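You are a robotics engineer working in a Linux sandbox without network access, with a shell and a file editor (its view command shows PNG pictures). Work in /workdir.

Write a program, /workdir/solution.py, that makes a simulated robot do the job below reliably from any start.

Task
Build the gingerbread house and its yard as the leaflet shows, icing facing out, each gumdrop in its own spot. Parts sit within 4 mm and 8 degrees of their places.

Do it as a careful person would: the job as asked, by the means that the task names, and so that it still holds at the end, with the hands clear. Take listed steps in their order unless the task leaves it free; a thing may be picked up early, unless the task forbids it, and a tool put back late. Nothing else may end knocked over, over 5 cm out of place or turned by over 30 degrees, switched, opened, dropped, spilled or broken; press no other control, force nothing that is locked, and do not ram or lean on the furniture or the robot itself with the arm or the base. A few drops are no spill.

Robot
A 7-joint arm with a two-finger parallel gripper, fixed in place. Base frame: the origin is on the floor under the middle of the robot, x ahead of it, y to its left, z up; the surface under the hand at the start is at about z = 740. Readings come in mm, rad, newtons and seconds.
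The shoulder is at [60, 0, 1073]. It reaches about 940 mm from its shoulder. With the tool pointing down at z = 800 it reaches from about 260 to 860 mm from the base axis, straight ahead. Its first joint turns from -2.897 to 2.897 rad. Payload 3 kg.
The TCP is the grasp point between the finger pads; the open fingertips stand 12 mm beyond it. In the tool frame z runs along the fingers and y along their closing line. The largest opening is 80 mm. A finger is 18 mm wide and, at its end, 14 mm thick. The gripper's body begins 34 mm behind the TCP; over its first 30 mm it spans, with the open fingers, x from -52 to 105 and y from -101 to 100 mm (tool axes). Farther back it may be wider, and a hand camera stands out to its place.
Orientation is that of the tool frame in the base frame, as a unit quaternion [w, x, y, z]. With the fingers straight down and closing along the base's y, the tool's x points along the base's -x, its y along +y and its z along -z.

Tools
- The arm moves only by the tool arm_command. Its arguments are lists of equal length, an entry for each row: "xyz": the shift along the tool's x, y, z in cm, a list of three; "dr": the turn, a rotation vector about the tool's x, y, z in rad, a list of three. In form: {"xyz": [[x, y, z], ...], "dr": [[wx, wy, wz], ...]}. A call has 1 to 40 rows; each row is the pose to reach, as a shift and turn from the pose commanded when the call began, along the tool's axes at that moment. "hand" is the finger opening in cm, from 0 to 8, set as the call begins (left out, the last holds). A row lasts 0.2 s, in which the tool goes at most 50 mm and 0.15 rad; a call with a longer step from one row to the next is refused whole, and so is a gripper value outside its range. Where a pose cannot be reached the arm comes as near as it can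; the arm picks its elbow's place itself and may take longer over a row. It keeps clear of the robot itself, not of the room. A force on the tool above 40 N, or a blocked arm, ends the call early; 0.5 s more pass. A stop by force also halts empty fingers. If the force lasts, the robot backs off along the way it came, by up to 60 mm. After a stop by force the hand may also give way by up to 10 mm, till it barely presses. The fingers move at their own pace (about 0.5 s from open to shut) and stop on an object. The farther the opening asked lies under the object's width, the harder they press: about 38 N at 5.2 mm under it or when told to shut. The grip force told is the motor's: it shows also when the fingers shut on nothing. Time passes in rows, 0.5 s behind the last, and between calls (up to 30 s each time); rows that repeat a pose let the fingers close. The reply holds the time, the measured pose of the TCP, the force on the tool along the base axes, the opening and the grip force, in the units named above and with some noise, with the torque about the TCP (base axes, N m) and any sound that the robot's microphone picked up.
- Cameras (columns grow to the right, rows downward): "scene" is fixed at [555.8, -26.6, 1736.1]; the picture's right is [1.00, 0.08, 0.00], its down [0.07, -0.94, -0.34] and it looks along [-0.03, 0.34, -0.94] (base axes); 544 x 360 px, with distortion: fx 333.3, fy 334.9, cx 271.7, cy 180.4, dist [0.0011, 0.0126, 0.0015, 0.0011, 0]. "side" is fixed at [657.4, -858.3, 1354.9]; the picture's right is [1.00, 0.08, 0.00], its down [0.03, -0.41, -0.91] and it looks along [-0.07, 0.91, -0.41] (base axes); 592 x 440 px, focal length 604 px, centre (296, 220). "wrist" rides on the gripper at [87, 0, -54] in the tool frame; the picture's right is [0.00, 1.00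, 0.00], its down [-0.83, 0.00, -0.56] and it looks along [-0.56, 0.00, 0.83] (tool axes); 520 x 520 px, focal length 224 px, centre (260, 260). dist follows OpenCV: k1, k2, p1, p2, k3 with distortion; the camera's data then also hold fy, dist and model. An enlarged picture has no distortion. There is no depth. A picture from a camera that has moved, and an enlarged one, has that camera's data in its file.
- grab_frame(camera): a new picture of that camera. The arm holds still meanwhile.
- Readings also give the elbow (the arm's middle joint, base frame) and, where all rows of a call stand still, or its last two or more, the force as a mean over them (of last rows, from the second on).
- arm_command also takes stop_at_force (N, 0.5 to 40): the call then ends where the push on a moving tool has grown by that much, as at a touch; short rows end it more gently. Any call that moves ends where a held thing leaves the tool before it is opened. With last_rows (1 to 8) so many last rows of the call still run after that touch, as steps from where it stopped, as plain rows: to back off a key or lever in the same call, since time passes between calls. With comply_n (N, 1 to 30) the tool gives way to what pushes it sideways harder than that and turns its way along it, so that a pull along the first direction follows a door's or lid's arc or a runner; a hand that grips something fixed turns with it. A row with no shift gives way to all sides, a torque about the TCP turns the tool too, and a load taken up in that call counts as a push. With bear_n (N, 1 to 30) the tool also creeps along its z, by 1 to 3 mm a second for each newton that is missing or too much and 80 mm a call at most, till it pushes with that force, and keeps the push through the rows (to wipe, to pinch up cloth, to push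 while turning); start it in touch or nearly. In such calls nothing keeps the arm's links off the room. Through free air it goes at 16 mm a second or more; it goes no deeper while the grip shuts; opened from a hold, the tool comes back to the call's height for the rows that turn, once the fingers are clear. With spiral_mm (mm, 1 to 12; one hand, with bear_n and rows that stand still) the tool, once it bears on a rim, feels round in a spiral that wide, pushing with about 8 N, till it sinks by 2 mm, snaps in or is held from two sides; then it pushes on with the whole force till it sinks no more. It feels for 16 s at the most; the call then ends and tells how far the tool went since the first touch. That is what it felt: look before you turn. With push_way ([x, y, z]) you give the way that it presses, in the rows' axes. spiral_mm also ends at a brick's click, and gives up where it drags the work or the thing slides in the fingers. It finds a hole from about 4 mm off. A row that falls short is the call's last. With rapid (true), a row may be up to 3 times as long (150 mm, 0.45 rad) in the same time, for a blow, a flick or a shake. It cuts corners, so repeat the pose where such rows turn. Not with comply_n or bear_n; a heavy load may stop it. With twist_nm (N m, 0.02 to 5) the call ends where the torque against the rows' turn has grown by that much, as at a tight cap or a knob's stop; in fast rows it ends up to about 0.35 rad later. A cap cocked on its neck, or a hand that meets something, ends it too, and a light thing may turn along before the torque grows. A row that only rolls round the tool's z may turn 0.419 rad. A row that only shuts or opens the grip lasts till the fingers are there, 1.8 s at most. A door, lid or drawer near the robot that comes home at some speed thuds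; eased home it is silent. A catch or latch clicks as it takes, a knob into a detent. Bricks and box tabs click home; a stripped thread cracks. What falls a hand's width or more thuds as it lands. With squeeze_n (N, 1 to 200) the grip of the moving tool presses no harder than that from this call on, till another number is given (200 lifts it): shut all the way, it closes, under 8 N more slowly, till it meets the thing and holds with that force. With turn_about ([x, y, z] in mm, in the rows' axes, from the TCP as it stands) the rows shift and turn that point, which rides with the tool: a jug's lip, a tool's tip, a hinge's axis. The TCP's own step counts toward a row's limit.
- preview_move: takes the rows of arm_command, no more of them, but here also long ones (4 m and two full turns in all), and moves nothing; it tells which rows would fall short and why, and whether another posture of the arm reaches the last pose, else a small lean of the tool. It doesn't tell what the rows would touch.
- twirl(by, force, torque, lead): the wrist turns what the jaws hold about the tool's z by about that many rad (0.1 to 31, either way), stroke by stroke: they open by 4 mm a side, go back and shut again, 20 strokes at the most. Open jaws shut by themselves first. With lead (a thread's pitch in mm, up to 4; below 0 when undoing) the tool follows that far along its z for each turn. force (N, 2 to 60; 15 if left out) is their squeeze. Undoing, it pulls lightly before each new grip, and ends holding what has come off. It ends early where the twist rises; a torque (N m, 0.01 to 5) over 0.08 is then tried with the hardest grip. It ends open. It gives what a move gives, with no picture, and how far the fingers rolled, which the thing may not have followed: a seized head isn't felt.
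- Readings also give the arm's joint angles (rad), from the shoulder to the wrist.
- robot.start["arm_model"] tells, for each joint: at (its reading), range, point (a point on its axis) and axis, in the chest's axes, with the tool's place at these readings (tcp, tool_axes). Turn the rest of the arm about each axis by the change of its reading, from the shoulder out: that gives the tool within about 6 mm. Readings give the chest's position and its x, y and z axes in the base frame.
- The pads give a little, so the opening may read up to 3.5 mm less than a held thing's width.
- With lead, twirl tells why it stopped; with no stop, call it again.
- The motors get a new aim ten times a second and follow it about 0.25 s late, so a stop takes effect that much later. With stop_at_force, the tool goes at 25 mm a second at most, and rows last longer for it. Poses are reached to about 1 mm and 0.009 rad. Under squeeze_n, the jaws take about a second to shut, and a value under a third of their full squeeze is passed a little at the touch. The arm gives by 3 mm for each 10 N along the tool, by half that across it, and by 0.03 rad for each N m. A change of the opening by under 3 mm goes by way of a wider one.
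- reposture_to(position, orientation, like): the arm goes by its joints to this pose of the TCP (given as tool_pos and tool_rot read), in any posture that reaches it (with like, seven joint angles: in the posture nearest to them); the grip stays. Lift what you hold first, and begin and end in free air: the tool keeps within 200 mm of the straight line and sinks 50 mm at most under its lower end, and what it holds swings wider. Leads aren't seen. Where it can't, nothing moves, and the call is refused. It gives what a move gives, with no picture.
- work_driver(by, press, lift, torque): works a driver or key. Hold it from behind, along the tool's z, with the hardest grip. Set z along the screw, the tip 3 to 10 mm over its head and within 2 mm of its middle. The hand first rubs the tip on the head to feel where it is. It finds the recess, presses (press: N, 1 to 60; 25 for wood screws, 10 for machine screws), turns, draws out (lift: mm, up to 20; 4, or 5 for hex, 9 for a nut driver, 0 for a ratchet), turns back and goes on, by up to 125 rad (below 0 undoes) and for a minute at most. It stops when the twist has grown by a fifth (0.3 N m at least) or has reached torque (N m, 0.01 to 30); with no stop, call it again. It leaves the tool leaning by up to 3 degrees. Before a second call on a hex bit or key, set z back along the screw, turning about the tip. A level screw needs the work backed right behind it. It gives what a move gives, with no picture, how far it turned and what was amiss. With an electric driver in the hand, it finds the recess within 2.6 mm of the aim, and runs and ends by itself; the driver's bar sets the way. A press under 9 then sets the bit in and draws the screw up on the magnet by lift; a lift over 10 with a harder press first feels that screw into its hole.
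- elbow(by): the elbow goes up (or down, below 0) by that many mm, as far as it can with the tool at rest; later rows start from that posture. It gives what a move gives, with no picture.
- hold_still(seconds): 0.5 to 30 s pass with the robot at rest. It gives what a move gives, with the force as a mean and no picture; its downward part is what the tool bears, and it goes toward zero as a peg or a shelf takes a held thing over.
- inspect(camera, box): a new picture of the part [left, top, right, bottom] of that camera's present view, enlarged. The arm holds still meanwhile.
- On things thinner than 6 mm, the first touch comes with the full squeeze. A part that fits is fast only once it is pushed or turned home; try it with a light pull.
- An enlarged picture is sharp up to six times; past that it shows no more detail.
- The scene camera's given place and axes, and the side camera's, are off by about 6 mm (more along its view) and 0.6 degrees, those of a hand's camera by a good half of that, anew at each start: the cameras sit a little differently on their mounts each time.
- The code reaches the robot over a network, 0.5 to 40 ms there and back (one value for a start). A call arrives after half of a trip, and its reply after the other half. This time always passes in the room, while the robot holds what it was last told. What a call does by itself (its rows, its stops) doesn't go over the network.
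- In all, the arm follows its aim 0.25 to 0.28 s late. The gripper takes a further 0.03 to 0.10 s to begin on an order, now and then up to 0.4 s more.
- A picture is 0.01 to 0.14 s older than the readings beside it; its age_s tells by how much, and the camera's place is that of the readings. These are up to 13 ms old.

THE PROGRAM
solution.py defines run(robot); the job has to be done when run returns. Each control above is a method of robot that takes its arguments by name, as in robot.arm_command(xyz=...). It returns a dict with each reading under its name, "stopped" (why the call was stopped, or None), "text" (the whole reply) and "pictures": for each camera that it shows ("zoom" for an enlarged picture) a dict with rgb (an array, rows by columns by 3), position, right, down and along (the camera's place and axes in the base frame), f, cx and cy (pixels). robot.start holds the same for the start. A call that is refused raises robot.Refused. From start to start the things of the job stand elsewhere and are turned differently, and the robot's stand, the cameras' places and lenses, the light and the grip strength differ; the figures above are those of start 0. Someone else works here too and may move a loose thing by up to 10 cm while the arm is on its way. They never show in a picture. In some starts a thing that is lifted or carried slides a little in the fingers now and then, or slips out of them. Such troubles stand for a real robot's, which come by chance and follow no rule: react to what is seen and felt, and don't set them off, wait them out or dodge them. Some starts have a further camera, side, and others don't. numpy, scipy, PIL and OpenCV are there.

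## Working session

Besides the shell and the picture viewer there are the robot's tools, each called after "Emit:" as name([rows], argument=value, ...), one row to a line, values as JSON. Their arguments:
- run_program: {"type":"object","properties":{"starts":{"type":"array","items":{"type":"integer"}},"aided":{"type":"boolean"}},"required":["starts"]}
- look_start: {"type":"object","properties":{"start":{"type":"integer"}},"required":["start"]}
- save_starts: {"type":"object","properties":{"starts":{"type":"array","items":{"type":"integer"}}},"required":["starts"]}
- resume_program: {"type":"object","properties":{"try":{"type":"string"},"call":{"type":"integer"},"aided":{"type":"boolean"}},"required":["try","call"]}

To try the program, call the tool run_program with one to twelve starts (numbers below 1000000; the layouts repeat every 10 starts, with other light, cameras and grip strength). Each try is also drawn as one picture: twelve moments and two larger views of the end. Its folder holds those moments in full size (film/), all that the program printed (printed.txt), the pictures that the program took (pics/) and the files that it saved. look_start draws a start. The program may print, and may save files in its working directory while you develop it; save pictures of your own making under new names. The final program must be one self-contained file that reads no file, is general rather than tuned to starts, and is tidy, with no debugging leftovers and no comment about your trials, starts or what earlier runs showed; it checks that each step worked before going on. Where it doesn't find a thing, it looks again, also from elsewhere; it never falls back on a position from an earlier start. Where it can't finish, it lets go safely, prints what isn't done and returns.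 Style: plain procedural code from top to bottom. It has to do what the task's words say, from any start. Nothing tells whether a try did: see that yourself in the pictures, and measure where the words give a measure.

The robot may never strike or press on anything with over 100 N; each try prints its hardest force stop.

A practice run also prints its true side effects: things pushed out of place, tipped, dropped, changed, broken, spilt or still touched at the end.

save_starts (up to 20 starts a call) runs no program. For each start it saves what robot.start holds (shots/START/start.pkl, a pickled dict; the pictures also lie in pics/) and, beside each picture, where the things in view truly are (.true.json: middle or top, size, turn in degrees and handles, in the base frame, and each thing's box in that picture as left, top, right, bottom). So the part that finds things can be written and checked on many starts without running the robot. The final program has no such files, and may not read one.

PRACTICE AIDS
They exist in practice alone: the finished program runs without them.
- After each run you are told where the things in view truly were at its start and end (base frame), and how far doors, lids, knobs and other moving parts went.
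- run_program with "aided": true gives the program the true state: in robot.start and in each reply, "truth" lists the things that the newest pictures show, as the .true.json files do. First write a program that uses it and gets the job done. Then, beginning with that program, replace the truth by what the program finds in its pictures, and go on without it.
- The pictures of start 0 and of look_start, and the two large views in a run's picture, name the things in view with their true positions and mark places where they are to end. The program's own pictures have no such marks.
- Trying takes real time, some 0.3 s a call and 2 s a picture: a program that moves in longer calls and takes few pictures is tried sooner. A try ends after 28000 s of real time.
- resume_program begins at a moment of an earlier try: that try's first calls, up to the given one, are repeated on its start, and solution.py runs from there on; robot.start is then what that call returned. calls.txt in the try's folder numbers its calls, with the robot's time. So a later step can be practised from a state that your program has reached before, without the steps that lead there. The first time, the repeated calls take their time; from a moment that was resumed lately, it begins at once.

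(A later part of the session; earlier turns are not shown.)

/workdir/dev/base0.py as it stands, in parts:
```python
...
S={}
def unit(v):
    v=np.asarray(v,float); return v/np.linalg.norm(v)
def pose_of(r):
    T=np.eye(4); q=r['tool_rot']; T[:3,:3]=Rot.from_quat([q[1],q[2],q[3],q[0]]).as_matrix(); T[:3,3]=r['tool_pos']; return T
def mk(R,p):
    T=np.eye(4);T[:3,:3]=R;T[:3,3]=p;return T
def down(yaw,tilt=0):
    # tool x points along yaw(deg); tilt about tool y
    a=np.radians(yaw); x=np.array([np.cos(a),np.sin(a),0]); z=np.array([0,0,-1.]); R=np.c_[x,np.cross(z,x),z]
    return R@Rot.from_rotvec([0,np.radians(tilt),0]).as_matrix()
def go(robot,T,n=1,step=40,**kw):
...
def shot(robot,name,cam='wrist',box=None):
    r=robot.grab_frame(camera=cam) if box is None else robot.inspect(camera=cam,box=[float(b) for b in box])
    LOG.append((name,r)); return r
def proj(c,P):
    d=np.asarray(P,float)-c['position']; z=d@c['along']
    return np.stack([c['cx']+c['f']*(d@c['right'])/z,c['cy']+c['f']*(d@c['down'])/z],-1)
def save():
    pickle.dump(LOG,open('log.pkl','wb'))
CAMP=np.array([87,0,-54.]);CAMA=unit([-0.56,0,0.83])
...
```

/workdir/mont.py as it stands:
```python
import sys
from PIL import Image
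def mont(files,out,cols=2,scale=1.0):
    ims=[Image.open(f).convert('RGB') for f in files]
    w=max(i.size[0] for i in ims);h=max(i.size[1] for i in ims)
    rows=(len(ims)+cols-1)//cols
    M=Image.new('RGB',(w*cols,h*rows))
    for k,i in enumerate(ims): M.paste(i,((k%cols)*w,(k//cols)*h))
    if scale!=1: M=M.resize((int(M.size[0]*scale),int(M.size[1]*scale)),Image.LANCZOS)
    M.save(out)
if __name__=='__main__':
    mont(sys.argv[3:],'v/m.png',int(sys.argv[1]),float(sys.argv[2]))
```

View /workdir/v/m.png

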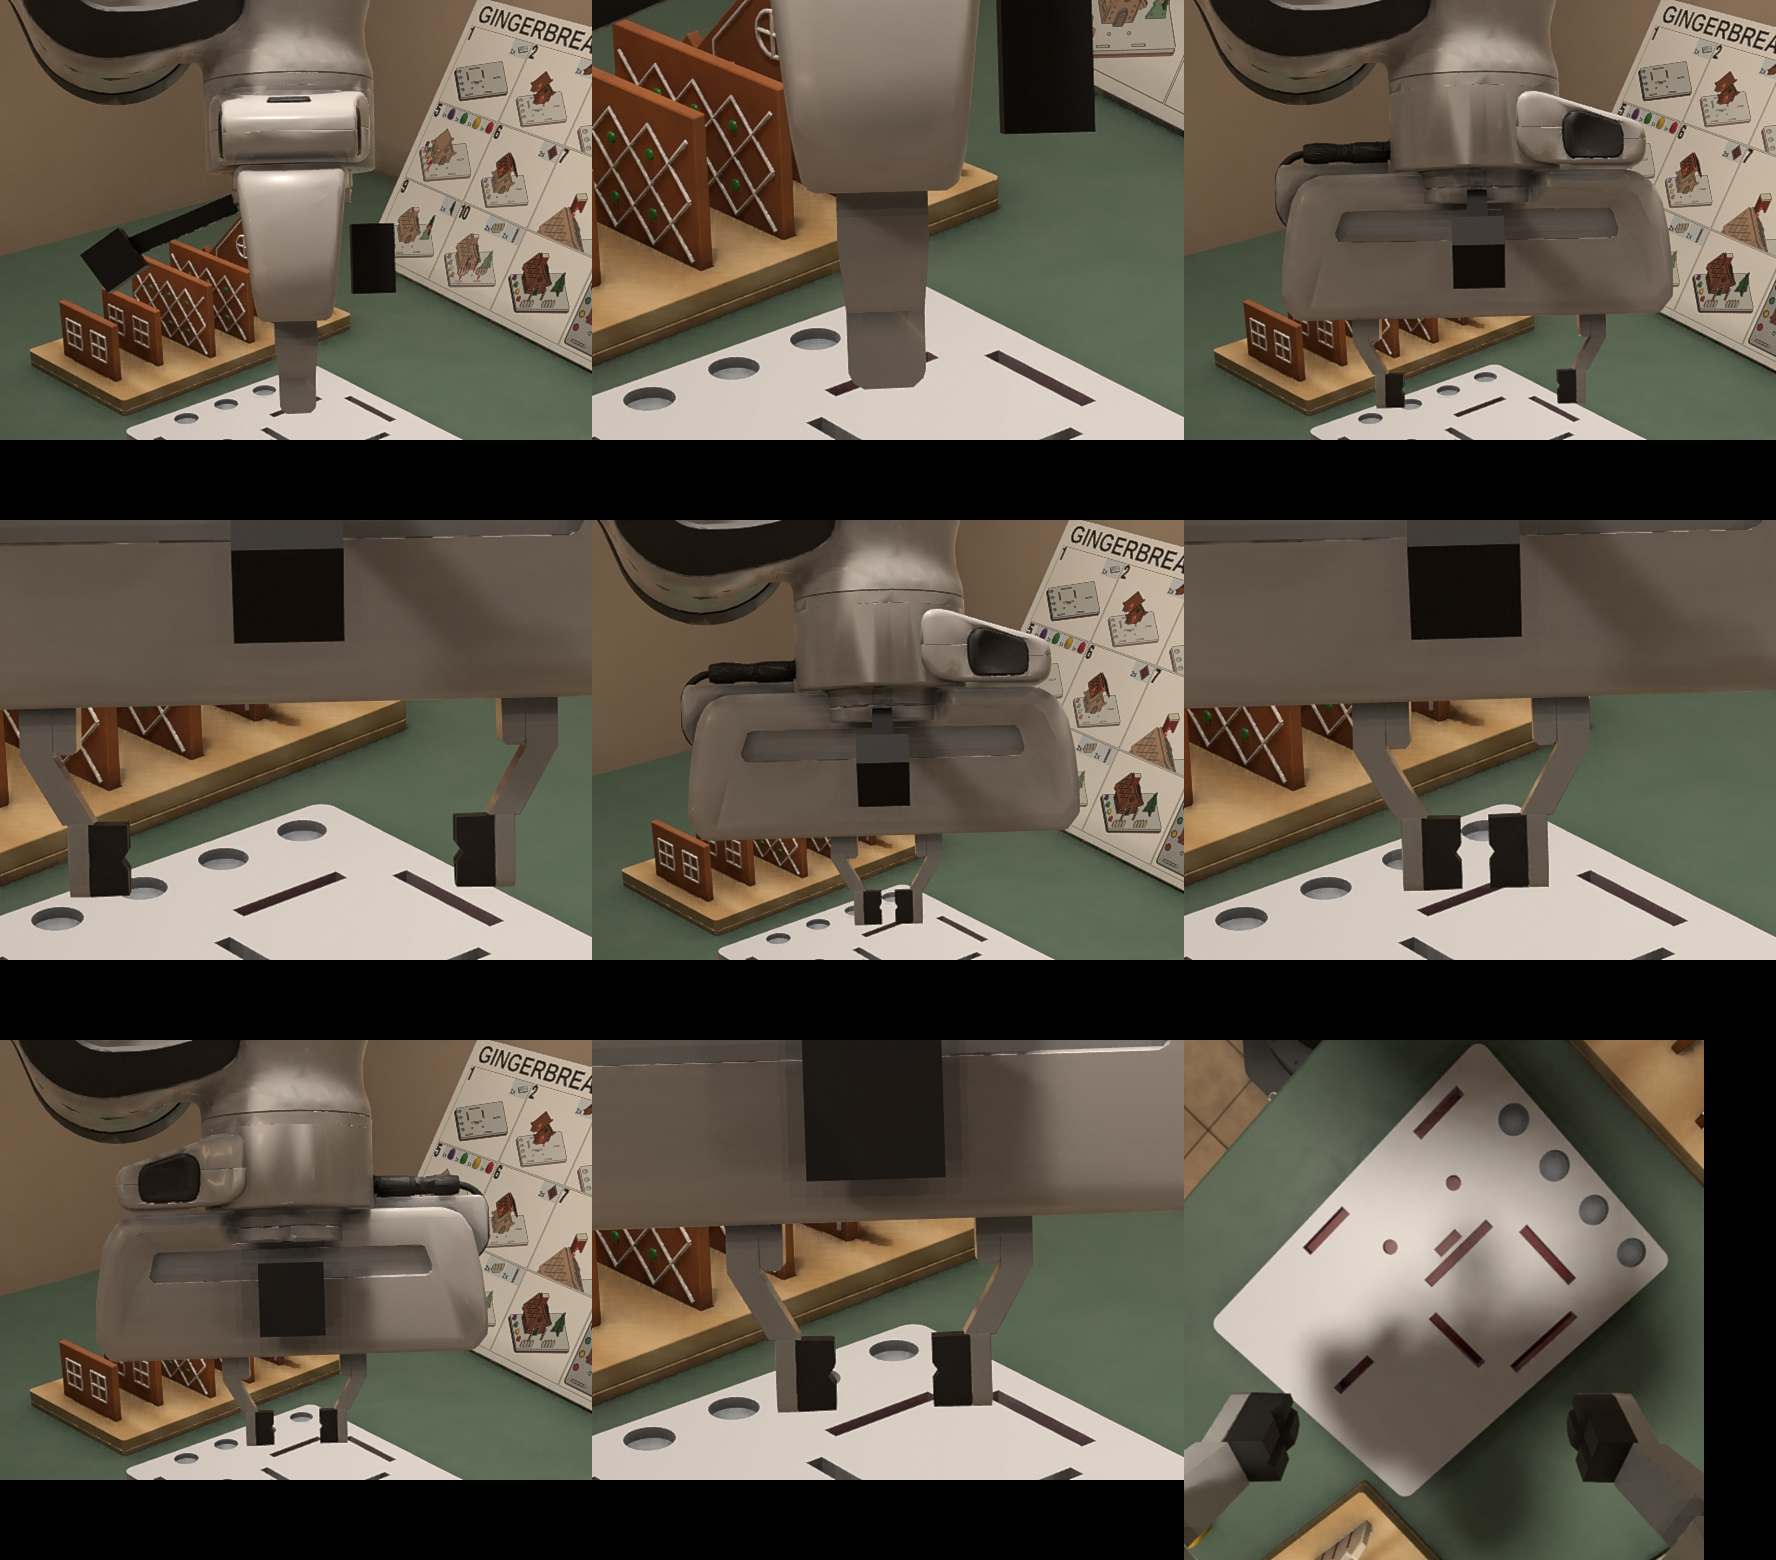

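```bash
cd /workdir; cat dev/base0.py > solution.py; cat >> solution.py <<'E'
def run(robot):
    S['r']=robot.start
    go(robot,mk(down(150,13),[500,200,1000]))
    T0=pose_of(S['r']); C=np.eye(4)
    def st(d,w=(0,0,0),n=1,**kw):
        nonlocal C
        r=robot.arm_command(xyz=[(np.array(d)/10).tolist()]*n,dr=[list(w)]*n,**kw)
        C=C@mk(Rot.from_rotvec(w).as_matrix(),d)
        E=np.linalg.inv(T0@C)@pose_of(r)
        print(d,w,'|',E[:3,3].round(2),(Rot.from_matrix(E[:3,:3]).as_rotvec()*1000).round(1),r['tool_pos'],r['tool_rot'],list(r['pictures']))
    for i in range(2): st([0,0,0],n=3)
    for i in range(10): st([0.2,0,0])
    for i in range(6): st([0,0.3,0])
    for i in range(4): st([0,0,0.3])
    for i in range(8): st([0,0,0],[0,0,0.002])
    for i in range(6): st([0,0,0],[0.003,0,0])
    for i in range(3): st([20,0,0],n=3); st([-20,0,0],n=3)
    for i in range(2): st([0,0,20],n=3); st([0,0,-20],n=3)
    for i in range(4): st([0,0,2.3],n=3,stop_at_force=5)
    print(robot.preview_move(xyz=[[-60,0,0]],dr=[[0,0,0]]))
E
```

```text
(no output)
```

Emit:
run_program(starts=[0], aided=true)

```text
start 0: the program ran to its end; ended at 45 s after 52 calls; force stops 0; side effects: none; picture: runs/004_start0/film.png
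truly, at the start (base frame, mm): snow board middle [526.0, 258.0, 748.0], turned -45.0 degrees; side wall cookie middle [306.0, 403.0, 778.0], turned -42.0 degrees; gable cookie middle [429.0, 540.0, 803.0], turned -42.0 degrees; roof cookie middle [367.0, 471.0, 786.0], turned -42.0 degrees; fence cookie middle [731.0, 181.0, 766.0], turned -50.0 degrees; peppermint stick middle [809.0, 181.0, 776.0], turned -50.0 degrees; side wall cookie middle [337.0, 437.0, 778.0], turned -42.0 degrees; gable cookie middle [460.0, 574.0, 803.0], turned -42.0 degrees; roof cookie middle [398.0, 506.0, 786.0], turned -42.0 degrees; fence cookie middle [788.0, 112.0, 766.0], turned -50.0 degrees; peppermint stick middle [841.0, 143.0, 776.0], turned -50.0 degrees; door cookie middle [774.0, 224.0, 773.0], turned -50.0 degrees; forked tree cookie middle [823.0, 258.0, 783.0], turned -50.0 degrees; pointed tree cookie middle [881.0, 189.0, 790.0], turned -50.0 degrees; candy chimney middle [651.0, -42.0, 760.0], turned 79.0 degrees; red gumdrop middle [550.0, 46.0, 751.0], turned 13.0 degrees
truly, at the end (base frame, mm): snow board middle [526.0, 258.0, 748.0], turned -45.0 degrees; side wall cookie middle [306.0, 403.0, 778.0], turned -42.0 degrees; gable cookie middle [429.0, 540.0, 803.0], turned -42.0 degrees; roof cookie middle [367.0, 471.0, 786.0], turned -42.0 degrees; fence cookie middle [731.0, 181.0, 766.0], turned -50.0 degrees; peppermint stick middle [809.0, 181.0, 776.0], turned -50.0 degrees; side wall cookie middle [337.0, 437.0, 778.0], turned -42.0 degrees; gable cookie middle [460.0, 574.0, 803.0], turned -42.0 degrees; roof cookie middle [398.0, 506.0, 786.0], turned -42.0 degrees; fence cookie middle [788.0, 112.0, 766.0], turned -50.0 degrees; peppermint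 stick middle [841.0, 143.0, 776.0], turned -50.0 degrees; door cookie middle [774.0, 224.0, 773.0], turned -50.0 degrees; forked tree cookie middle [823.0, 258.0, 783.0], turned -50.0 degrees; pointed tree cookie middle [881.0, 189.0, 790.0], turned -50.0 degrees; candy chimney middle [651.0, -42.0, 760.0], turned 79.0 degrees; red gumdrop middle [550.0, 46.0, 751.0], turned 13.0 degrees
posture reaches the last pose from here)', 'would fall short': 'row 1 (row 1: the arm is stretched; short by 212.0 mm and 0.0 rad; no clear posture reaches the last pose from here)', 'truth': [{'name': 'snow board', 'centre': [526.0, 258.0, 748.0], 'size': [276.0, 206.0, 16.0], 'yaw': -45.0, 'tilt': 0, 'foot_top_z': [740.0, 756.0]}, {'name': 'side wall cookie', 'centre': [306.0, 403.0, 778.0], 'size': [82.0, 7.0, 64.0], 'yaw': -42.0, 'tilt': 0, 'foot_top_z': [746.0, 810.0]}, {'name': 'gable cookie', 'centre': [429.0, 540.0, 803.0], 'size': [137.0, 7.0, 113.0], 'yaw': -42.0, 'tilt': 0, 'foot_top_z': [746.0, 860.0]}, {'name': 'roof cookie', 'centre': [367.0, 471.0, 786.0], 'size': [118.0, 7.0, 81.0], 'yaw': -42.0, 'tilt': 0, 'foot_top_z': [746.0, 827.0]}, {'name': 'fence cookie', 'centre': [731.0, 181.0, 766.0], 'size': [60.0, 7.0, 40.0], 'yaw': -50.0, 'tilt': 0, 'foot_top_z': [746.0, 786.0]}, {'name': 'peppermint stick', 'centre': [809.0, 181.0, 776.0], 'size': [10.0, 10.0, 60.0], 'yaw': -50.0, 'tilt': 0, 'foot_top_z': [746.0, 806.0]}, {'name': 'side wall cookie', 'centre': [337.0, 437.0, 778.0], 'size': [82.0, 7.0, 64.0], 'yaw': -42.0, 'tilt': 0, 'foot_top_z': [746.0, 810.0]}, {'name': 'gable cookie', 'centre': [460.0, 574.0, 803.0], 'size': [137.0, 7.0, 113.0], 'yaw': -42.0, 'tilt': 0, 'foot_top_z': [746.0, 860.0]}, {'name': 'roof cookie', 'centre': [398.0, 506.0, 786.0], 'size': [118.0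, 7.0, 81.0], 'yaw': -42.0, 'tilt': 0, 'foot_top_z': [746.0, 827.0]}, {'name': 'fence cookie', 'centre': [788.0, 112.0, 766.0], 'size': [60.0, 7.0, 40.0], 'yaw': -50.0, 'tilt': 0, 'foot_top_z': [746.0, 786.0]}, {'name': 'peppermint stick', 'centre': [841.0, 143.0, 776.0], 'size': [10.0, 10.0, 60.0], 'yaw': -50.0, 'tilt': 0, 'foot_top_z': [746.0, 806.0]}, {'name': 'door cookie', 'centre': [774.0, 224.0, 773.0], 'size': [30.0, 7.0, 52.0], 'yaw': -50.0, 'tilt': 0, 'foot_top_z': [746.0, 799.0]}, {'name': 'forked tree cookie', 'centre': [823.0, 258.0, 783.0], 'size': [60.0, 7.0, 74.0], 'yaw': -50.0, 'tilt': 0, 'foot_top_z': [746.0, 820.0]}, {'name': 'pointed tree cookie', 'centre': [881.0, 189.0, 790.0], 'size': [60.0, 7.0, 88.0], 'yaw': -50.0, 'tilt': 0, 'foot_top_z': [746.0, 834.0]}, {'name': 'candy chimney', 'centre': [651.0, -42.0, 760.0], 'size': [32.0, 22.0, 41.0], 'yaw': 79.0, 'tilt': 0, 'foot_top_z': [740.0, 781.0]}, {'name': 'red gumdrop', 'centre': [550.0, 46.0, 751.0], 'size': [20.0, 20.0, 21.0], 'yaw': 13.0, 'tilt': 0, 'foot_top_z': [740.0, 761.0]}], 'pictures': {}}
```

```bash
cd /workdir; head -53 runs/004_start0/printed.txt | cut -c1-200; python3 -c "
exec(open('dev/base0.py').read())
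np.set_printoptions(suppress=True,precision=4)
for n,r in pickle.load(open('runs/003_start0/log.pkl','rb')):
    if n.startswith('board') or n=='full':
        c=list(r['pictures'].values())[0]
        C=mk(np.c_[c['right'],c['down'],c['along']],c['position'])
        if 'tool_pos' not in r: r=last
        X=np.linalg.inv(pose_of(r))@C
        print(n,X[:3,3],Rot.from_matrix(X[:3,:3]).as_rotvec(),c['f'],c['cx'],c['cy'])
    if n=='move': last=r
print(r.keys())
"
```

```text
go [ 500.  200. 1000.] err [ 0.35 -0.1  -0.74] [ 0.0024 -0.0014 -0.0002] None [0.894, -0.035, -0.522, 2.272, 0.183, 1.049, 0.794]
[0, 0, 0] (0, 0, 0) | [ 0.24 -0.01 -0.05] [-0.  0. -0.] [499.6, 200.1, 1000.9] [-0.109, 0.257, 0.96, 0.028] []
[0, 0, 0] (0, 0, 0) | [ 0.29  0.07 -0.04] [-0.  0. -0.] [499.6, 200.2, 1000.9] [-0.109, 0.257, 0.96, 0.028] []
[0.2, 0, 0] (0, 0, 0) | [ 0.09  0.07 -0.04] [-0.  0. -0.] [499.6, 200.2, 1000.9] [-0.109, 0.257, 0.96, 0.028] []
[0.2, 0, 0] (0, 0, 0) | [-0.11  0.07 -0.04] [-0.  0. -0.] [499.6, 200.2, 1000.9] [-0.109, 0.257, 0.96, 0.028] []
[0.2, 0, 0] (0, 0, 0) | [-0.31  0.07 -0.04] [-0.  0. -0.] [499.6, 200.2, 1000.9] [-0.109, 0.257, 0.96, 0.028] []
[0.2, 0, 0] (0, 0, 0) | [-0.88 -0.18  0.91] [-0.  0. -0.] [499.6, 199.9, 999.9] [-0.109, 0.257, 0.96, 0.028] []
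[0.2, 0, 0] (0, 0, 0) | [-1.06 -0.18  0.81] [-0.  0. -0.] [499.6, 199.9, 1000.0] [-0.109, 0.257, 0.96, 0.028] []
[0.2, 0, 0] (0, 0, 0) | [0.29 0.17 1.16] [-0.  0. -0.] [498.4, 201.0, 1000.0] [-0.109, 0.257, 0.96, 0.028] []
[0.2, 0, 0] (0, 0, 0) | [0.01 0.22 1.14] [-0.  0. -0.] [498.5, 201.0, 1000.0] [-0.109, 0.257, 0.96, 0.028] []
[0.2, 0, 0] (0, 0, 0) | [-0.24  0.13  1.13] [-0.  0. -0.] [498.5, 200.9, 1000.0] [-0.109, 0.257, 0.96, 0.028] []
[0.2, 0, 0] (0, 0, 0) | [-0.44  0.13  1.13] [-0.  0. -0.] [498.5, 200.9, 1000.0] [-0.109, 0.257, 0.96, 0.028] []
[0.2, 0, 0] (0, 0, 0) | [-0.64  0.13  1.13] [-0.  0. -0.] [498.5, 200.9, 1000.0] [-0.109, 0.257, 0.96, 0.028] []
[0, 0.3, 0] (0, 0, 0) | [-0.64 -0.17  1.13] [-0.  0. -0.] [498.5, 200.9, 1000.0] [-0.109, 0.257, 0.96, 0.028] []
[0, 0.3, 0] (0, 0, 0) | [-0.19  0.54  1.23] [-0.  0. -0.] [498.6, 202.0, 1000.0] [-0.109, 0.257, 0.96, 0.028] []
[0, 0.3, 0] (0, 0, 0) | [-0.24  0.15  1.22] [-0.  0. -0.] [498.6, 201.9, 1000.0] [-0.109, 0.257, 0.96, 0.028] []
[0, 0.3, 0] (0, 0, 0) | [-0.32 -0.1   1.2 ] [-0.  0. -0.] [498.7, 201.9, 1000.0] [-0.109, 0.257, 0.96, 0.028] []
[0, 0.3, 0] (0, 0, 0) | [-1.08  0.05  1.03] [-0.  0. -0.] [499.6, 201.9, 1000.0] [-0.109, 0.257, 0.96, 0.028] []
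[0, 0.3, 0] (0, 0, 0) | [-0.95 -0.22  1.06] [-0.  0. -0.] [499.5, 202.0, 1000.0] [-0.109, 0.257, 0.96, 0.028] []
[0, 0, 0.3] (0, 0, 0) | [-1.04 -0.17  0.74] [-0.  0. -0.] [499.6, 202.0, 1000.0] [-0.109, 0.257, 0.96, 0.028] []
[0, 0, 0.3] (0, 0, 0) | [-0.28  0.77  0.61] [-0.  0. -0.] [499.4, 203.2, 1000.0] [-0.109, 0.257, 0.96, 0.028] []
[0, 0, 0.3] (0, 0, 0) | [-0.33  0.69  0.3 ] [-0.  0. -0.] [499.4, 203.1, 1000.0] [-0.109, 0.257, 0.96, 0.028] []
[0, 0, 0.3] (0, 0, 0) | [-0.84  0.62  1.01] [-0.  0. -0.] [499.6, 202.9, 998.9] [-0.109, 0.257, 0.96, 0.028] []
[0, 0, 0] [0, 0, 0.002] | [-0.82  0.62  0.91] [-0. -0. -2.] [499.6, 202.9, 999.0] [-0.109, 0.257, 0.96, 0.028] []
[0, 0, 0] [0, 0, 0.002] | [-0.87  0.53  0.9 ] [ 0.  0. -4.] [499.6, 202.8, 999.0] [-0.109, 0.257, 0.96, 0.028] []
[0, 0, 0] [0, 0, 0.002] | [-0.89  0.54  1.  ] [-2.8  0.5  2. ] [499.6, 202.8, 998.9] [-0.109, 0.261, 0.959, 0.029] []
[0, 0, 0] [0, 0, 0.002] | [-0.87  0.54  0.9 ] [-2.8  0.5 -0. ] [499.6, 202.8, 999.0] [-0.109, 0.261, 0.959, 0.029] []
[0, 0, 0] [0, 0, 0.002] | [-0.86  0.54  0.9 ] [-2.8  0.5 -2. ] [499.6, 202.8, 999.0] [-0.109, 0.261, 0.959, 0.029] []
[0, 0, 0] [0, 0, 0.002] | [-0.78  0.49  0.92] [-2.8  0.5 -4. ] [499.5, 202.8, 999.0] [-0.109, 0.261, 0.959, 0.029] []
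[0, 0, 0] [0, 0, 0.002] | [-0.86  0.54  0.9 ] [-2.8  0.5 -6. ] [499.6, 202.8, 999.0] [-0.109, 0.261, 0.959, 0.029] []
[0, 0, 0] [0, 0, 0.002] | [-0.88  0.54  1.  ] [-4.3 -1.4  0.1] [499.6, 202.8, 998.9] [-0.108, 0.265, 0.958, 0.029] []
[0, 0, 0] [0.003, 0, 0] | [-0.86  0.55  0.9 ] [-7.3 -1.4  0.1] [499.6, 202.8, 999.0] [-0.108, 0.265, 0.958, 0.029] []
[0, 0, 0] [0.003, 0, 0] | [-0.76  0.41  0.61] [0.6 1.9 3.8] [499.5, 202.7, 999.3] [-0.111, 0.266, 0.957, 0.024] []
[0, 0, 0] [0.003, 0, 0] | [-0.83  0.33  0.7 ] [-2.4  1.9  3.8] [499.5, 202.6, 999.2] [-0.111, 0.266, 0.957, 0.024] []
[0, 0, 0] [0.003, 0, 0] | [-0.83  0.33  0.7 ] [-5.4  1.9  3.8] [499.5, 202.6, 999.2] [-0.111, 0.266, 0.957, 0.024] []
[0, 0, 0] [0.003, 0, 0] | [-0.83  0.33  0.7 ] [-8.4  1.9  3.8] [499.5, 202.6, 999.2] [-0.111, 0.266, 0.957, 0.024] []
[0, 0, 0] [0.003, 0, 0] | [-0.73  0.5   0.72] [-1.4 -2.9 -3.8] [499.5, 202.8, 999.2] [-0.11, 0.262, 0.959, 0.019] []
[20, 0, 0] (0, 0, 0) | [-0.65  0.09  0.71] [-1.4 -2.9 -3.8] [482.5, 212.5, 1003.7] [-0.11, 0.262, 0.959, 0.019] []
[-20, 0, 0] (0, 0, 0) | [ 0.32 -0.43  0.47] [-1.4 -2.9 -3.8] [498.2, 202.5, 999.7] [-0.11, 0.262, 0.959, 0.019] []
[20, 0, 0] (0, 0, 0) | [-0.35 -0.03  0.17] [-1.4 -2.9 -3.8] [482.3, 212.5, 1004.3] [-0.11, 0.262, 0.959, 0.019] []
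[-20, 0, 0] (0, 0, 0) | [-1.19 -0.36  0.43] [-2.2 -4.7 -1.4] [499.5, 201.8, 999.4] [-0.109, 0.263, 0.958, 0.019] []
[20, 0, 0] (0, 0, 0) | [-0.75  0.27  0.59] [-1.9 -4.8 -3.9] [482.7, 212.6, 1003.8] [-0.109, 0.262, 0.959, 0.019] []
[-20, 0, 0] (0, 0, 0) | [-0.87  0.15  0.39] [-1.6 -2.8 -1.4] [499.5, 202.4, 999.5] [-0.11, 0.263, 0.958, 0.019] []
[0, 0, 20] (0, 0, 0) | [ 0.21 -0.32  1.27] [-1.9 -4.8 -3.9] [494.1, 204.5, 979.4] [-0.109, 0.262, 0.959, 0.019] []
[0, 0, -20] (0, 0, 0) | [-0.53 -0.59  0.07] [-0.1  3.  -1.3] [498.9, 201.9, 999.9] [-0.113, 0.263, 0.958, 0.019] []
[0, 0, 20] (0, 0, 0) | [-0.75 -0.3   0.85] [-0.1  3.  -1.3] [495.0, 204.0, 979.6] [-0.113, 0.263, 0.958, 0.019] []
[0, 0, -20] (0, 0, 0) | [-1.54  0.61  0.84] [ 0.2  3.  -3.2] [500.2, 202.5, 998.9] [-0.113, 0.262, 0.958, 0.019] []
[0, 0, 2.3] (0, 0, 0) | [-1.03  0.18  0.82] [ 0.2  3.  -3.2] [499.1, 202.6, 996.8] [-0.113, 0.262, 0.958, 0.019] []
[0, 0, 2.3] (0, 0, 0) | [-0.9   0.95  0.38] [ 0.2  3.  -3.2] [499.0, 203.5, 995.0] [-0.113, 0.262, 0.958, 0.019] []
[0, 0, 2.3] (0, 0, 0) | [-0.63  0.45  0.1 ] [ 0.2  3.  -3.2] [498.1, 203.4, 993.1] [-0.113, 0.262, 0.958, 0.019] []
[0, 0, 2.3] (0, 0, 0) | [-0.85  0.04  0.63] [ 0.2  3.  -3.2] [497.5, 203.2, 990.3] [-0.113, 0.262, 0.958, 0.019] []
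{'stopped': None, 'text': 'would fall short: row 1 (row 1: the arm is stretched; short by 212.0 mm and 0.0 rad; no clear posture reaches the last pose from here)', 'would fall short': 'row 1 (row 1: t
board180 [ 86.1825   0.3903 -53.644 ] [-0.4684 -0.4691  1.519 ] 364.2 260.0 260.0
board120 [ 86.6787   0.7173 -53.512 ] [-0.4676 -0.469   1.5189] 364.2 260.0 260.0
board60 [ 86.7359   0.0973 -52.9778] [-0.4681 -0.4696  1.5169] 364.2 260.0 260.0
board240 [ 85.9543  -0.3851 -53.6996] [-0.466  -0.4665  1.5178] 364.2 260.0 260.0
board300 [ 86.4531  -0.6543 -53.1933] [-0.4674 -0.467   1.5179] 364.2 260.0 260.0
full [ 86.4531  -0.6543 -53.1933] [-0.4675 -0.467   1.5179] 224.1 260.0 260.0
dict_keys(['stopped', 'text', 'time_s', 'tool_pos', 'tool_rot', 'ft_force', 'ft_torque', 'width', 'grip_force', 'joint angles', 'elbow', "joints allow a turn about the tool's z of", 'chest position', 'chest axes', 'truth'])
```

```bash
cd /workdir; python3 -c "
exec(open('dev/base0.py').read())
s=pickle.load(open('shots/0/start.pkl','rb'))['pictures']
def ray(c,u): return unit(c['along']+c['right']*(u[0]-c['cx'])/c['f']+c['down']*(u[1]-c['cy'])/c['f'])
def tri(a,b):
    A=np.zeros((3,3));B=np.zeros(3)
    for c,u in ((s['scene'],a),(s['side'],b)):
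        d=ray(c,u);M=np.eye(3)-np.outer(d,d);A+=M;B+=M@c['position']
    return np.linalg.solve(A,B).round()
print(tri((281,74),(293,185)),tri((358,163),(396,237)),tri((427,93),(453,116)))
"
cat dev/base0.py > solution.py; cat >> solution.py <<'E'
def zoomat(robot,name,P,h):
    T=pose_of(S['r']); c=dict(position=T[:3,3]+T[:3,:3]@CAMP,right=T[:3,1],along=T[:3,:3]@CAMA,down=T[:3,:3]@np.cross(CAMA,[0,1,0]),f=224.1,cx=260,cy=260)
    u=proj(c,P); shot(robot,name,box=[u[0]-h,u[1]-h,u[0]+h,u[1]+h])
def run(robot):
    S['r']=robot.start
    rng=np.random.default_rng(0)
    B=[526,258,756]
    for i in range(16):
        yaw=[180,180,180,180,150,120,90,130,170,210,250,280,240,200,180,180][i]
        R=down(yaw,0 if i<4 else rng.uniform(-10,25))@Rot.from_rotvec([0 if i<4 else rng.uniform(-.25,.25),0,0]).as_matrix()
        d=250 if i<4 else rng.uniform(220,300)
        T=mk(R,B-R@unit([-.25,0,1])*d-R@CAMP+rng.normal(size=3)*10)
        go(robot,T)
        zoomat(robot,'board%d'%i,B,165*250/d)
    for nm,P,ys in (('hr',[383,488,756],(180,138,228)),('yr',[805,185,756],(180,130,220))):
        for yaw in ys:
            R=down(yaw,0)
            go(robot,mk(R,P-R@unit([-.2,0,1])*260-R@CAMP))
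            zoomat(robot,nm+str(yaw),P,150 if nm=='hr' else 125)
    save()
E
```

```text
[527. 730. 746.] [794. 405. 751.] [ 908.  498. 1012.]
```

Emit:
run_program(starts=[0], aided=true)

```text
start 0: the program crashed; ended at 9 s after 12 calls; force stops 0; side effects: none; picture: runs/005_start0/film.png
truly, at the start (base frame, mm): snow board middle [526.0, 258.0, 748.0], turned -45.0 degrees; side wall cookie middle [306.0, 403.0, 778.0], turned -42.0 degrees; gable cookie middle [429.0, 540.0, 803.0], turned -42.0 degrees; roof cookie middle [367.0, 471.0, 786.0], turned -42.0 degrees; fence cookie middle [731.0, 181.0, 766.0], turned -50.0 degrees; peppermint stick middle [809.0, 181.0, 776.0], turned -50.0 degrees; side wall cookie middle [337.0, 437.0, 778.0], turned -42.0 degrees; gable cookie middle [460.0, 574.0, 803.0], turned -42.0 degrees; roof cookie middle [398.0, 506.0, 786.0], turned -42.0 degrees; fence cookie middle [788.0, 112.0, 766.0], turned -50.0 degrees; peppermint stick middle [841.0, 143.0, 776.0], turned -50.0 degrees; door cookie middle [774.0, 224.0, 773.0], turned -50.0 degrees; forked tree cookie middle [823.0, 258.0, 783.0], turned -50.0 degrees; pointed tree cookie middle [881.0, 189.0, 790.0], turned -50.0 degrees; candy chimney middle [651.0, -42.0, 760.0], turned 79.0 degrees; red gumdrop middle [550.0, 46.0, 751.0], turned 13.0 degrees
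truly, at the end (base frame, mm): snow board middle [526.0, 258.0, 748.0], turned -45.0 degrees; side wall cookie middle [306.0, 403.0, 778.0], turned -42.0 degrees; gable cookie middle [429.0, 540.0, 803.0], turned -42.0 degrees; roof cookie middle [367.0, 471.0, 786.0], turned -42.0 degrees; fence cookie middle [731.0, 181.0, 766.0], turned -50.0 degrees; peppermint stick middle [809.0, 181.0, 776.0], turned -50.0 degrees; side wall cookie middle [337.0, 437.0, 778.0], turned -42.0 degrees; gable cookie middle [460.0, 574.0, 803.0], turned -42.0 degrees; roof cookie middle [398.0, 506.0, 786.0], turned -42.0 degrees; fence cookie middle [788.0, 112.0, 766.0], turned -50.0 degrees; peppermint stick middle [841.0, 143.0, 776.0], turned -50.0 degrees; door cookie middle [774.0, 224.0, 773.0], turned -50.0 degrees; forked tree cookie middle [823.0, 258.0, 783.0], turned -50.0 degrees; pointed tree cookie middle [881.0, 189.0, 790.0], turned -50.0 degrees; candy chimney middle [651.0, -42.0, 760.0], turned 79.0 degrees; red gumdrop middle [550.0, 46.0, 751.0], turned 13.0 degrees
go [554. 257. 951.] err [ 0.72 -0.78 -0.06] [ 0.     0.002 -0.   ] None [0.901, 0.194, -0.429, 2.173, 0.113, 0.796, 0.4]
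go [553. 253. 948.] err [-0.28  0.66 -0.55] [ 0.  0. -0.] None [0.897, 0.195, -0.429, 2.178, 0.115, 0.789, 0.394]
go [565. 267. 937.] err [-0.89  0.13  1.2 ] [ 0.  0. -0.] None [0.932, 0.272, -0.457, 2.117, 0.169, 0.785, 0.368]
go [540. 252. 945.] err [0.31 0.13 0.35] [ 0.  0. -0.] None [0.953, 0.169, -0.473, 2.229, 0.112, 0.764, 0.405]
go [572. 164. 944.] err [ 0.12  0.24 -1.76] [-0.0023 -0.0036 -0.0004] None [0.702, 0.223, -0.515, 2.154, 0.623, 0.998, 0.358]
go [551. 218. 921.] err [ 0.37 -0.03  0.84] [-0.0022 -0.0034 -0.0002] None [0.991, 0.208, -0.571, 2.285, 0.199, 0.651, 1.325]
Traceback (most recent call last):
  File "solution.py", line 49, in run
    zoomat(robot,'board%d'%i,B,165*250/d)
    ~~~~~~^^^^^^^^^^^^^^^^^^^^^^^^^^^^^^^
  File "solution.py", line 38, in zoomat
    u=proj(c,P); shot(robot,name,box=[u[0]-h,u[1]-h,u[0]+h,u[1]+h])
                 ~~~~^^^^^^^^^^^^^^^^^^^^^^^^^^^^^^^^^^^^^^^^^^^^^^
  File "solution.py", line 26, in shot
    r=robot.grab_frame(camera=cam) if box is None else robot.inspect(camera=cam,box=[float(b) for b in box])
                                                       ~~~~~~~~~~~~~^^^^^^^^^^^^^^^^^^^^^^^^^^^^^^^^^^^^^^^^
Refused: -22.154827003686307 is not a number from 0 to 520
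```

```bash
cd /workdir; sed -i 's/u=proj(c,P); shot/u=np.clip(proj(c,P),h+.01,520-h-.01); shot/' solution.py; sed -i '$d' solution.py; cat >> solution.py <<'E'
    A=np.array([527,730,746.]);Bq=np.array([794,405,751.]);Cq=np.array([908,498,1012.])
    L=lambda a,b:A+(Bq-A)*a+(Cq-Bq)*b
    R=down(219,-40)
    go(robot,mk(R,L(.5,.5)+np.array([-.675,-.555,.487])*300-R@CAMP))
    zoomat(robot,'leaf',L(.5,.5),200)
    for j in range(3):
        for i in range(4):
            zoomat(robot,'leaf%d%d'%(j,i),L(.14+.24*i,.73-.285*j),43)
    save()
E
sed -n '/^def zoomat/,/^def run/p' solution.py | sed '$d' >> dev/base0.py
```

```text
(no output)
```

Emit:
run_program(starts=[0], aided=true)

```text
start 0: the program ran to its end; ended at 49 s after 58 calls; force stops 0; side effects: none; picture: runs/006_start0/film.png
truly, at the start (base frame, mm): snow board middle [526.0, 258.0, 748.0], turned -45.0 degrees; side wall cookie middle [306.0, 403.0, 778.0], turned -42.0 degrees; gable cookie middle [429.0, 540.0, 803.0], turned -42.0 degrees; roof cookie middle [367.0, 471.0, 786.0], turned -42.0 degrees; fence cookie middle [731.0, 181.0, 766.0], turned -50.0 degrees; peppermint stick middle [809.0, 181.0, 776.0], turned -50.0 degrees; side wall cookie middle [337.0, 437.0, 778.0], turned -42.0 degrees; gable cookie middle [460.0, 574.0, 803.0], turned -42.0 degrees; roof cookie middle [398.0, 506.0, 786.0], turned -42.0 degrees; fence cookie middle [788.0, 112.0, 766.0], turned -50.0 degrees; peppermint stick middle [841.0, 143.0, 776.0], turned -50.0 degrees; door cookie middle [774.0, 224.0, 773.0], turned -50.0 degrees; forked tree cookie middle [823.0, 258.0, 783.0], turned -50.0 degrees; pointed tree cookie middle [881.0, 189.0, 790.0], turned -50.0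 degrees; candy chimney middle [651.0, -42.0, 760.0], turned 79.0 degrees; red gumdrop middle [550.0, 46.0, 751.0], turned 13.0 degrees
truly, at the end (base frame, mm): snow board middle [526.0, 258.0, 748.0], turned -45.0 degrees; side wall cookie middle [306.0, 403.0, 778.0], turned -42.0 degrees; gable cookie middle [429.0, 540.0, 803.0], turned -42.0 degrees; roof cookie middle [367.0, 471.0, 786.0], turned -42.0 degrees; fence cookie middle [731.0, 181.0, 766.0], turned -50.0 degrees; peppermint stick middle [809.0, 181.0, 776.0], turned -50.0 degrees; side wall cookie middle [337.0, 437.0, 778.0], turned -42.0 degrees; gable cookie middle [460.0, 574.0, 803.0], turned -42.0 degrees; roof cookie middle [398.0, 506.0, 786.0], turned -42.0 degrees; fence cookie middle [788.0, 112.0, 766.0], turned -50.0 degrees; peppermint stick middle [841.0, 143.0, 776.0], turned -50.0 degrees; door cookie middle [774.0, 224.0, 773.0], turned -50.0 degrees; forked tree cookie middle [823.0, 258.0, 783.0], turned -50.0 degrees; pointed tree cookie middle [881.0, 189.0, 790.0], turned -50.0 degrees; candy chimney middle [651.0, -42.0, 760.0], turned 79.0 degrees; red gumdrop middle [550.0, 46.0, 751.0], turned 13.0 degrees
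166, 0.787, 0.372]
go [540. 252. 945.] err [-0.79  0.73  0.45] [ 0.  0. -0.] None [0.948, 0.173, -0.468, 2.225, 0.112, 0.766, 0.403]
go [572. 164. 944.] err [ 0.56  0.39 -1.02] [ 0.0023 -0.0025 -0.0015] None [0.7, 0.225, -0.511, 2.152, 0.618, 1.0, 0.363]
go [551. 218. 921.] err [ 0.3  -0.85 -0.1 ] [-0.001   0.0027  0.0026] None [0.983, 0.202, -0.564, 2.285, 0.204, 0.654, 1.319]
go [503. 192. 987.] err [-0.36  0.55  0.66] [-0.0041 -0.0028 -0.0035] None [0.96, -0.15, -0.586, 2.496, 0.131, 0.646, 1.848]
go [570. 199. 917.] err [ 1.05 -0.51  0.28] [0.0007 0.0029 0.0019] None [0.946, 0.3, -0.644, 2.166, 0.579, 0.866, 0.789]
go [591. 282. 995.] err [-0.69 -0.13 -0.17] [-0.0027  0.0003  0.0005] None [1.009, 0.414, -0.574, 1.747, 0.143, 1.258, 0.555]
go [583. 290. 957.] err [ 0.24 -0.29  0.71] [-0.0003 -0.0007 -0.0024] None [0.888, 0.412, -0.45, 1.824, 0.267, 1.154, -0.199]
go [477. 262. 981.] err [-0.98  0.6  -1.46] [ 0.0016  0.0054 -0.0025] None [0.981, -0.122, -0.414, 2.512, -0.209, 0.557, -0.48]
go [561. 282. 940.] err [0.14 0.02 0.15] [-0.0036 -0.0067  0.002 ] None [0.918, 0.358, -0.445, 1.95, 0.213, 1.056, -1.377]
go [565. 287. 915.] err [-0.3  -0.45 -0.03] [ 0.0044  0.005  -0.0018] None [0.955, 0.408, -0.49, 1.967, 0.328, 0.983, -0.766]
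go [506. 303. 947.] err [-0.46 -1.05 -0.17] [-0.0068 -0.0073  0.0023] None [1.389, 0.199, -0.754, 2.234, -0.124, 0.771, 0.393]
go [574. 321. 933.] err [0.52 0.33 1.84] [0.0053 0.0047 0.0045] None [1.204, 0.55, -0.696, 1.794, 0.215, 1.129, 0.429]
go [649. 256. 943.] err [ 0.67 -1.41 -1.01] [-0.0024 -0.0005 -0.0005] None [0.768, 0.728, -0.564, 1.398, 0.483, 1.529, 0.131]
go [419. 488. 957.] err [1.21 0.7  1.15] [ 0.004 -0.002 -0.008] None [1.484, 0.358, -0.579, 1.97, 0.246, 0.885, 0.768]
go [410. 464. 957.] err [-0.05  0.45 -0.55] [-0.0007 -0.0019  0.0016] None [1.585, 0.3, -0.686, 2.066, 0.248, 0.855, 1.491]
go [407. 515. 957.] err [ 0.49 -0.45 -0.05] [-0.0035  0.0028  0.0035] None [1.384, 0.374, -0.44, 1.911, 0.204, 0.902, 0.007]
go [841. 185. 957.] err [ 0.51 -0.4   1.15] [-0.004 -0.002 -0.002] None [0.349, 1.211, -0.435, 0.469, 0.408, 1.497, 0.155]
go [828. 157. 957.] err [ 0.64  1.39 -0.85] [ 0.      0.     -0.0017] None [0.412, 0.991, -0.421, 0.883, 0.361, 1.326, 0.951]
go [833. 208. 957.] err [-0.65 -0.34 -0.25] [ 0.0044 -0.0005  0.0021] None [0.323, 1.136, -0.178, 0.569, 0.159, 1.442, -0.468]
go [ 594.  511. 1040.] err [-1.07 -0.71 -1.11] [-0.0021  0.0015  0.007 ] None [0.991, 0.398, -0.236, 1.901, 0.08, 0.161, 0.054]
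```

```bash
cd /workdir; python3 mont.py 4 0.95 $(ls runs/006_start0/pics/*zoom*.png | tail -12)
```

```text
(no output)
```

View /workdir/v/m.png

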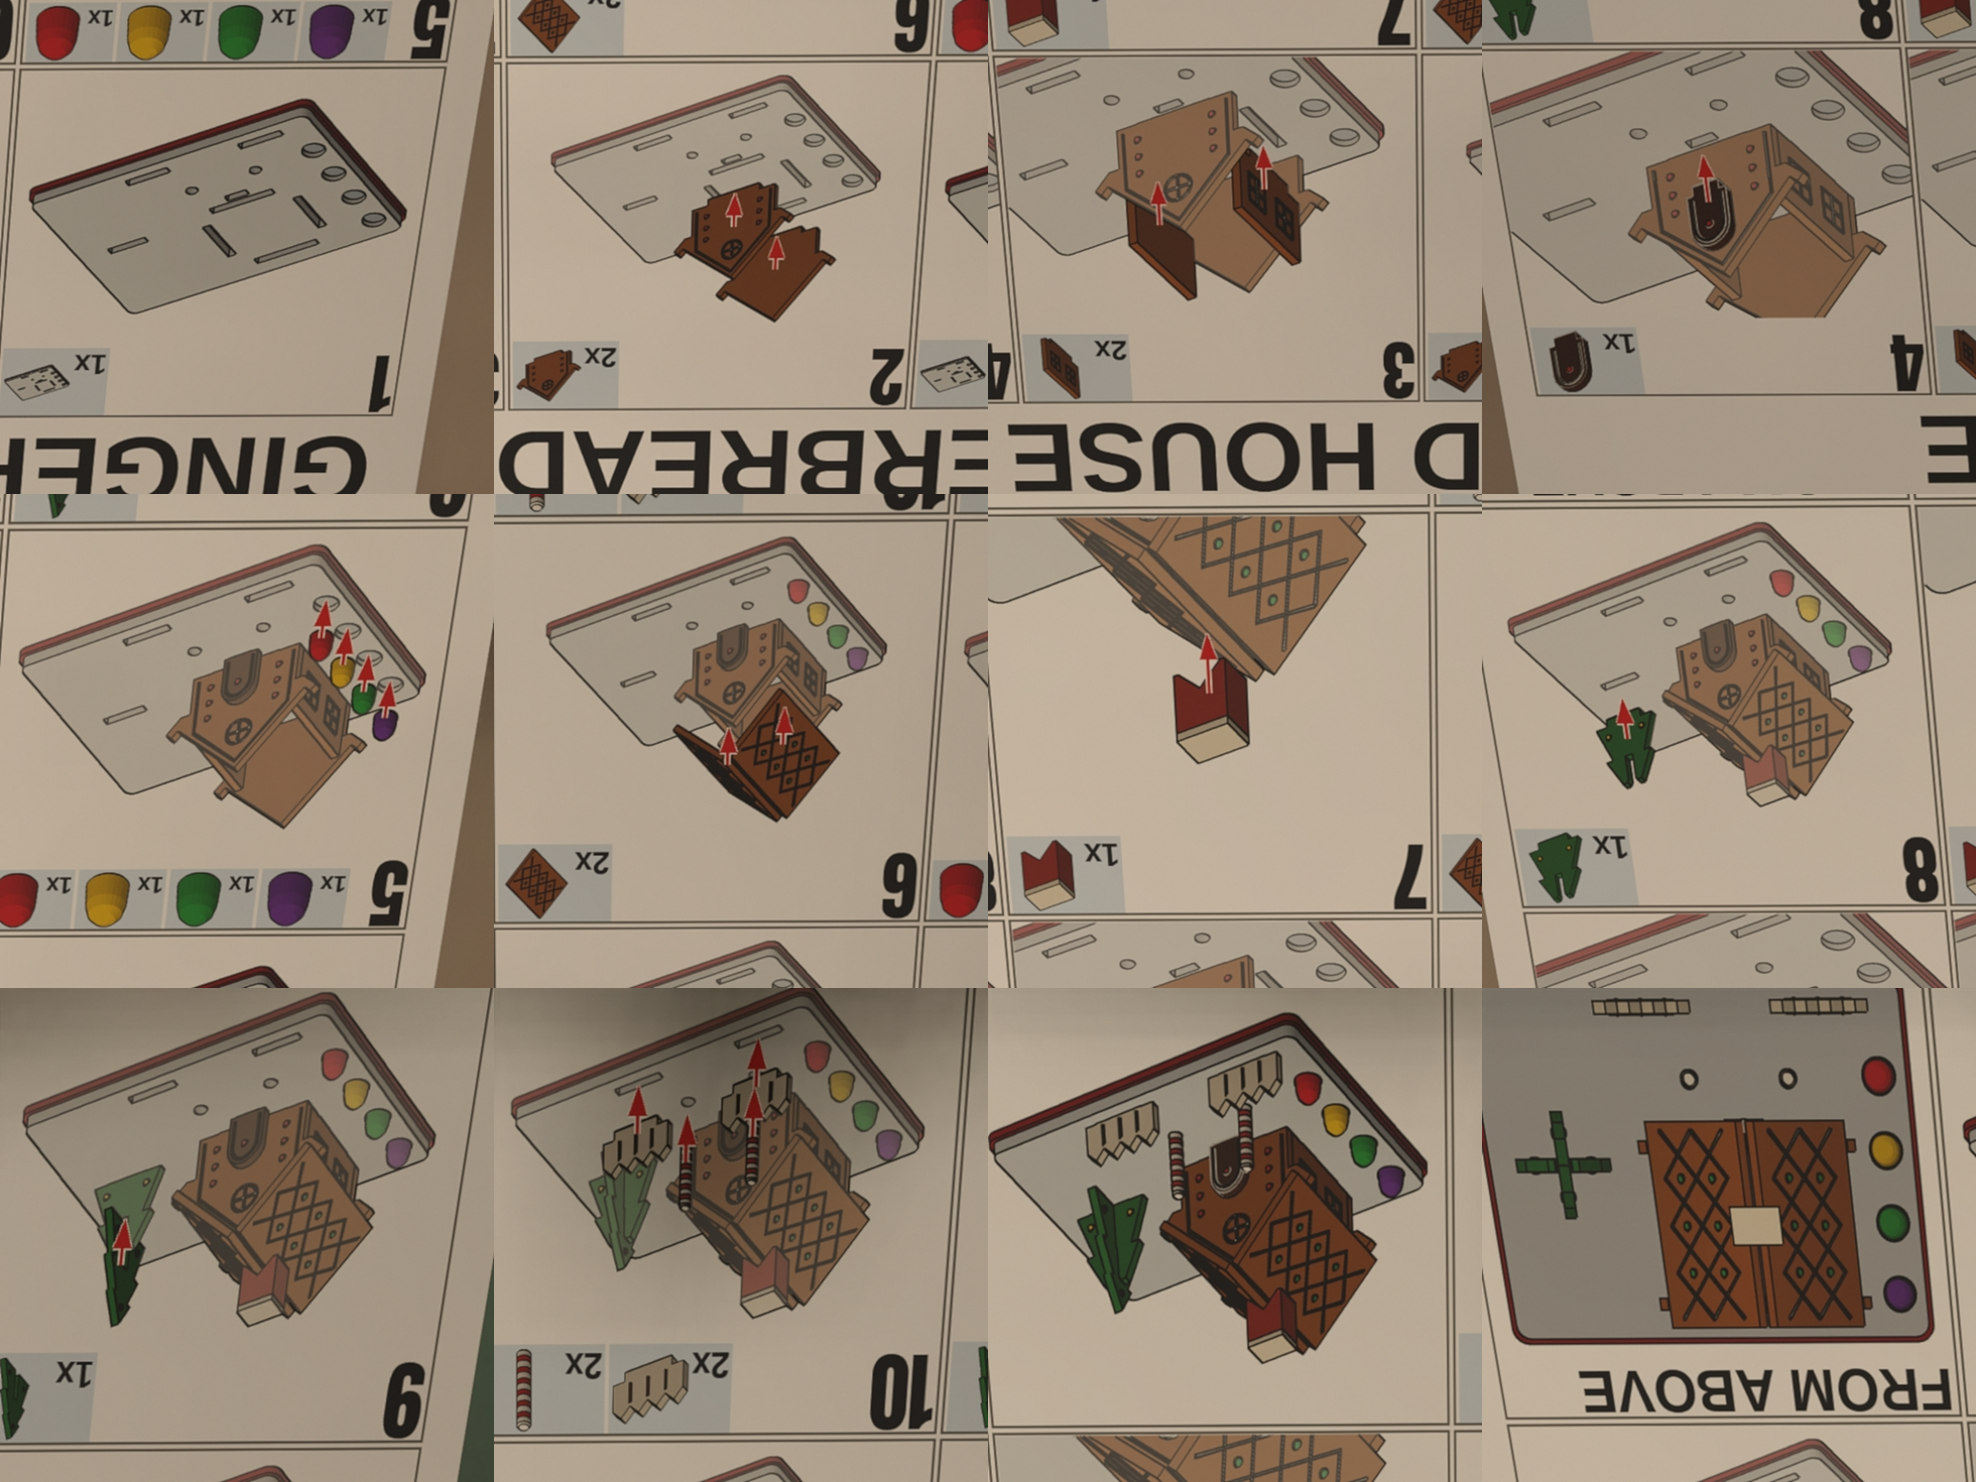

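```bash
cd /workdir; cat > dev/an1.py <<'E'
exec(open('dev/base0.py').read())
np.set_printoptions(suppress=True,precision=2,linewidth=160)
from scipy import ndimage as ndi
from scipy.optimize import least_squares
L=pickle.load(open('runs/006_start0/log.pkl','rb'))
V={n:r for n,r in L if n!='move'}
def rz(a): return Rot.from_euler('z',a,degrees=True).as_matrix()
def rect(c,T,xr,yr,s=3):
    X,Y=np.meshgrid(np.arange(xr[0],xr[1],1/s),np.arange(yr[1],yr[0],-1/s))
    P=np.stack([X,Y,0*X],-1)@T[:3,:3].T+T[:3,3]
    u=proj(c,P).astype(np.float32)-.5
    return cv2.remap(c['rgb'],u[...,0],u[...,1],cv2.INTER_CUBIC)
E
cat > /tmp/a.py <<'E'
exec(open('dev/an1.py').read())
print(V['board0'].keys())
T=mk(rz(-45),[526,258,756])
im=rect(V['board0']['pictures']['zoom'],T,(-150,150),(-115,115))
g=im[...,1].astype(np.float32)
bg=cv2.morphologyEx(g,cv2.MORPH_CLOSE,cv2.getStructuringElement(cv2.MORPH_ELLIPSE,(41,41)))
lab,n=ndi.label(g<0.7*bg)
for s in ndi.find_objects(lab):
    x=np.array([s[1].start,s[1].stop])/3-150;y=115-np.array([s[0].stop,s[0].start])/3
    if np.ptp(x)>4 and np.ptp(y)>4: print(x.mean().round(1),y.mean().round(1),np.ptp(x).round(1),np.ptp(y).round(1))
a=rect(V['hr180']['pictures']['zoom'],mk(rz(-42+90),[383,488,756]),(-160,160),(-115,115))
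b=rect(V['yr180']['pictures']['zoom'],mk(rz(-50),[805,185,756]),(-110,110),(-115,115))
cv2.imwrite('v/m.png',cv2.resize(np.hstack([im,a,b])[...,::-1],None,fx=2/3,fy=2/3,interpolation=cv2.INTER_AREA))
E
python3 /tmp/a.py
```

```text
dict_keys(['stopped', 'text', '1.58 times; it has an f, cx and cy of its own', 'truth', 'pictures'])
146.0 97.7 5.3 34.7
-12.3 97.3 70.7 5.3
-115.8 71.8 17.7 17.0
-28.5 75.0 59.7 8.0
-147.0 69.3 6.0 15.3
145.0 65.7 7.3 16.0
-72.5 31.2 7.7 51.7
14.8 30.5 7.7 51.7
-134.5 9.2 5.0 90.3
-115.0 30.2 19.3 19.0
-115.5 -10.0 19.7 19.3
86.7 -4.5 36.0 7.7
-29.0 -13.5 59.3 7.7
-29.2 -23.8 20.3 7.7
-115.2 -46.3 19.0 12.7
-59.8 -49.5 10.3 10.3
1.2 -49.8 10.3 10.3
-73.8 -87.8 20.3 7.7
24.3 -88.5 40.0 7.7
```

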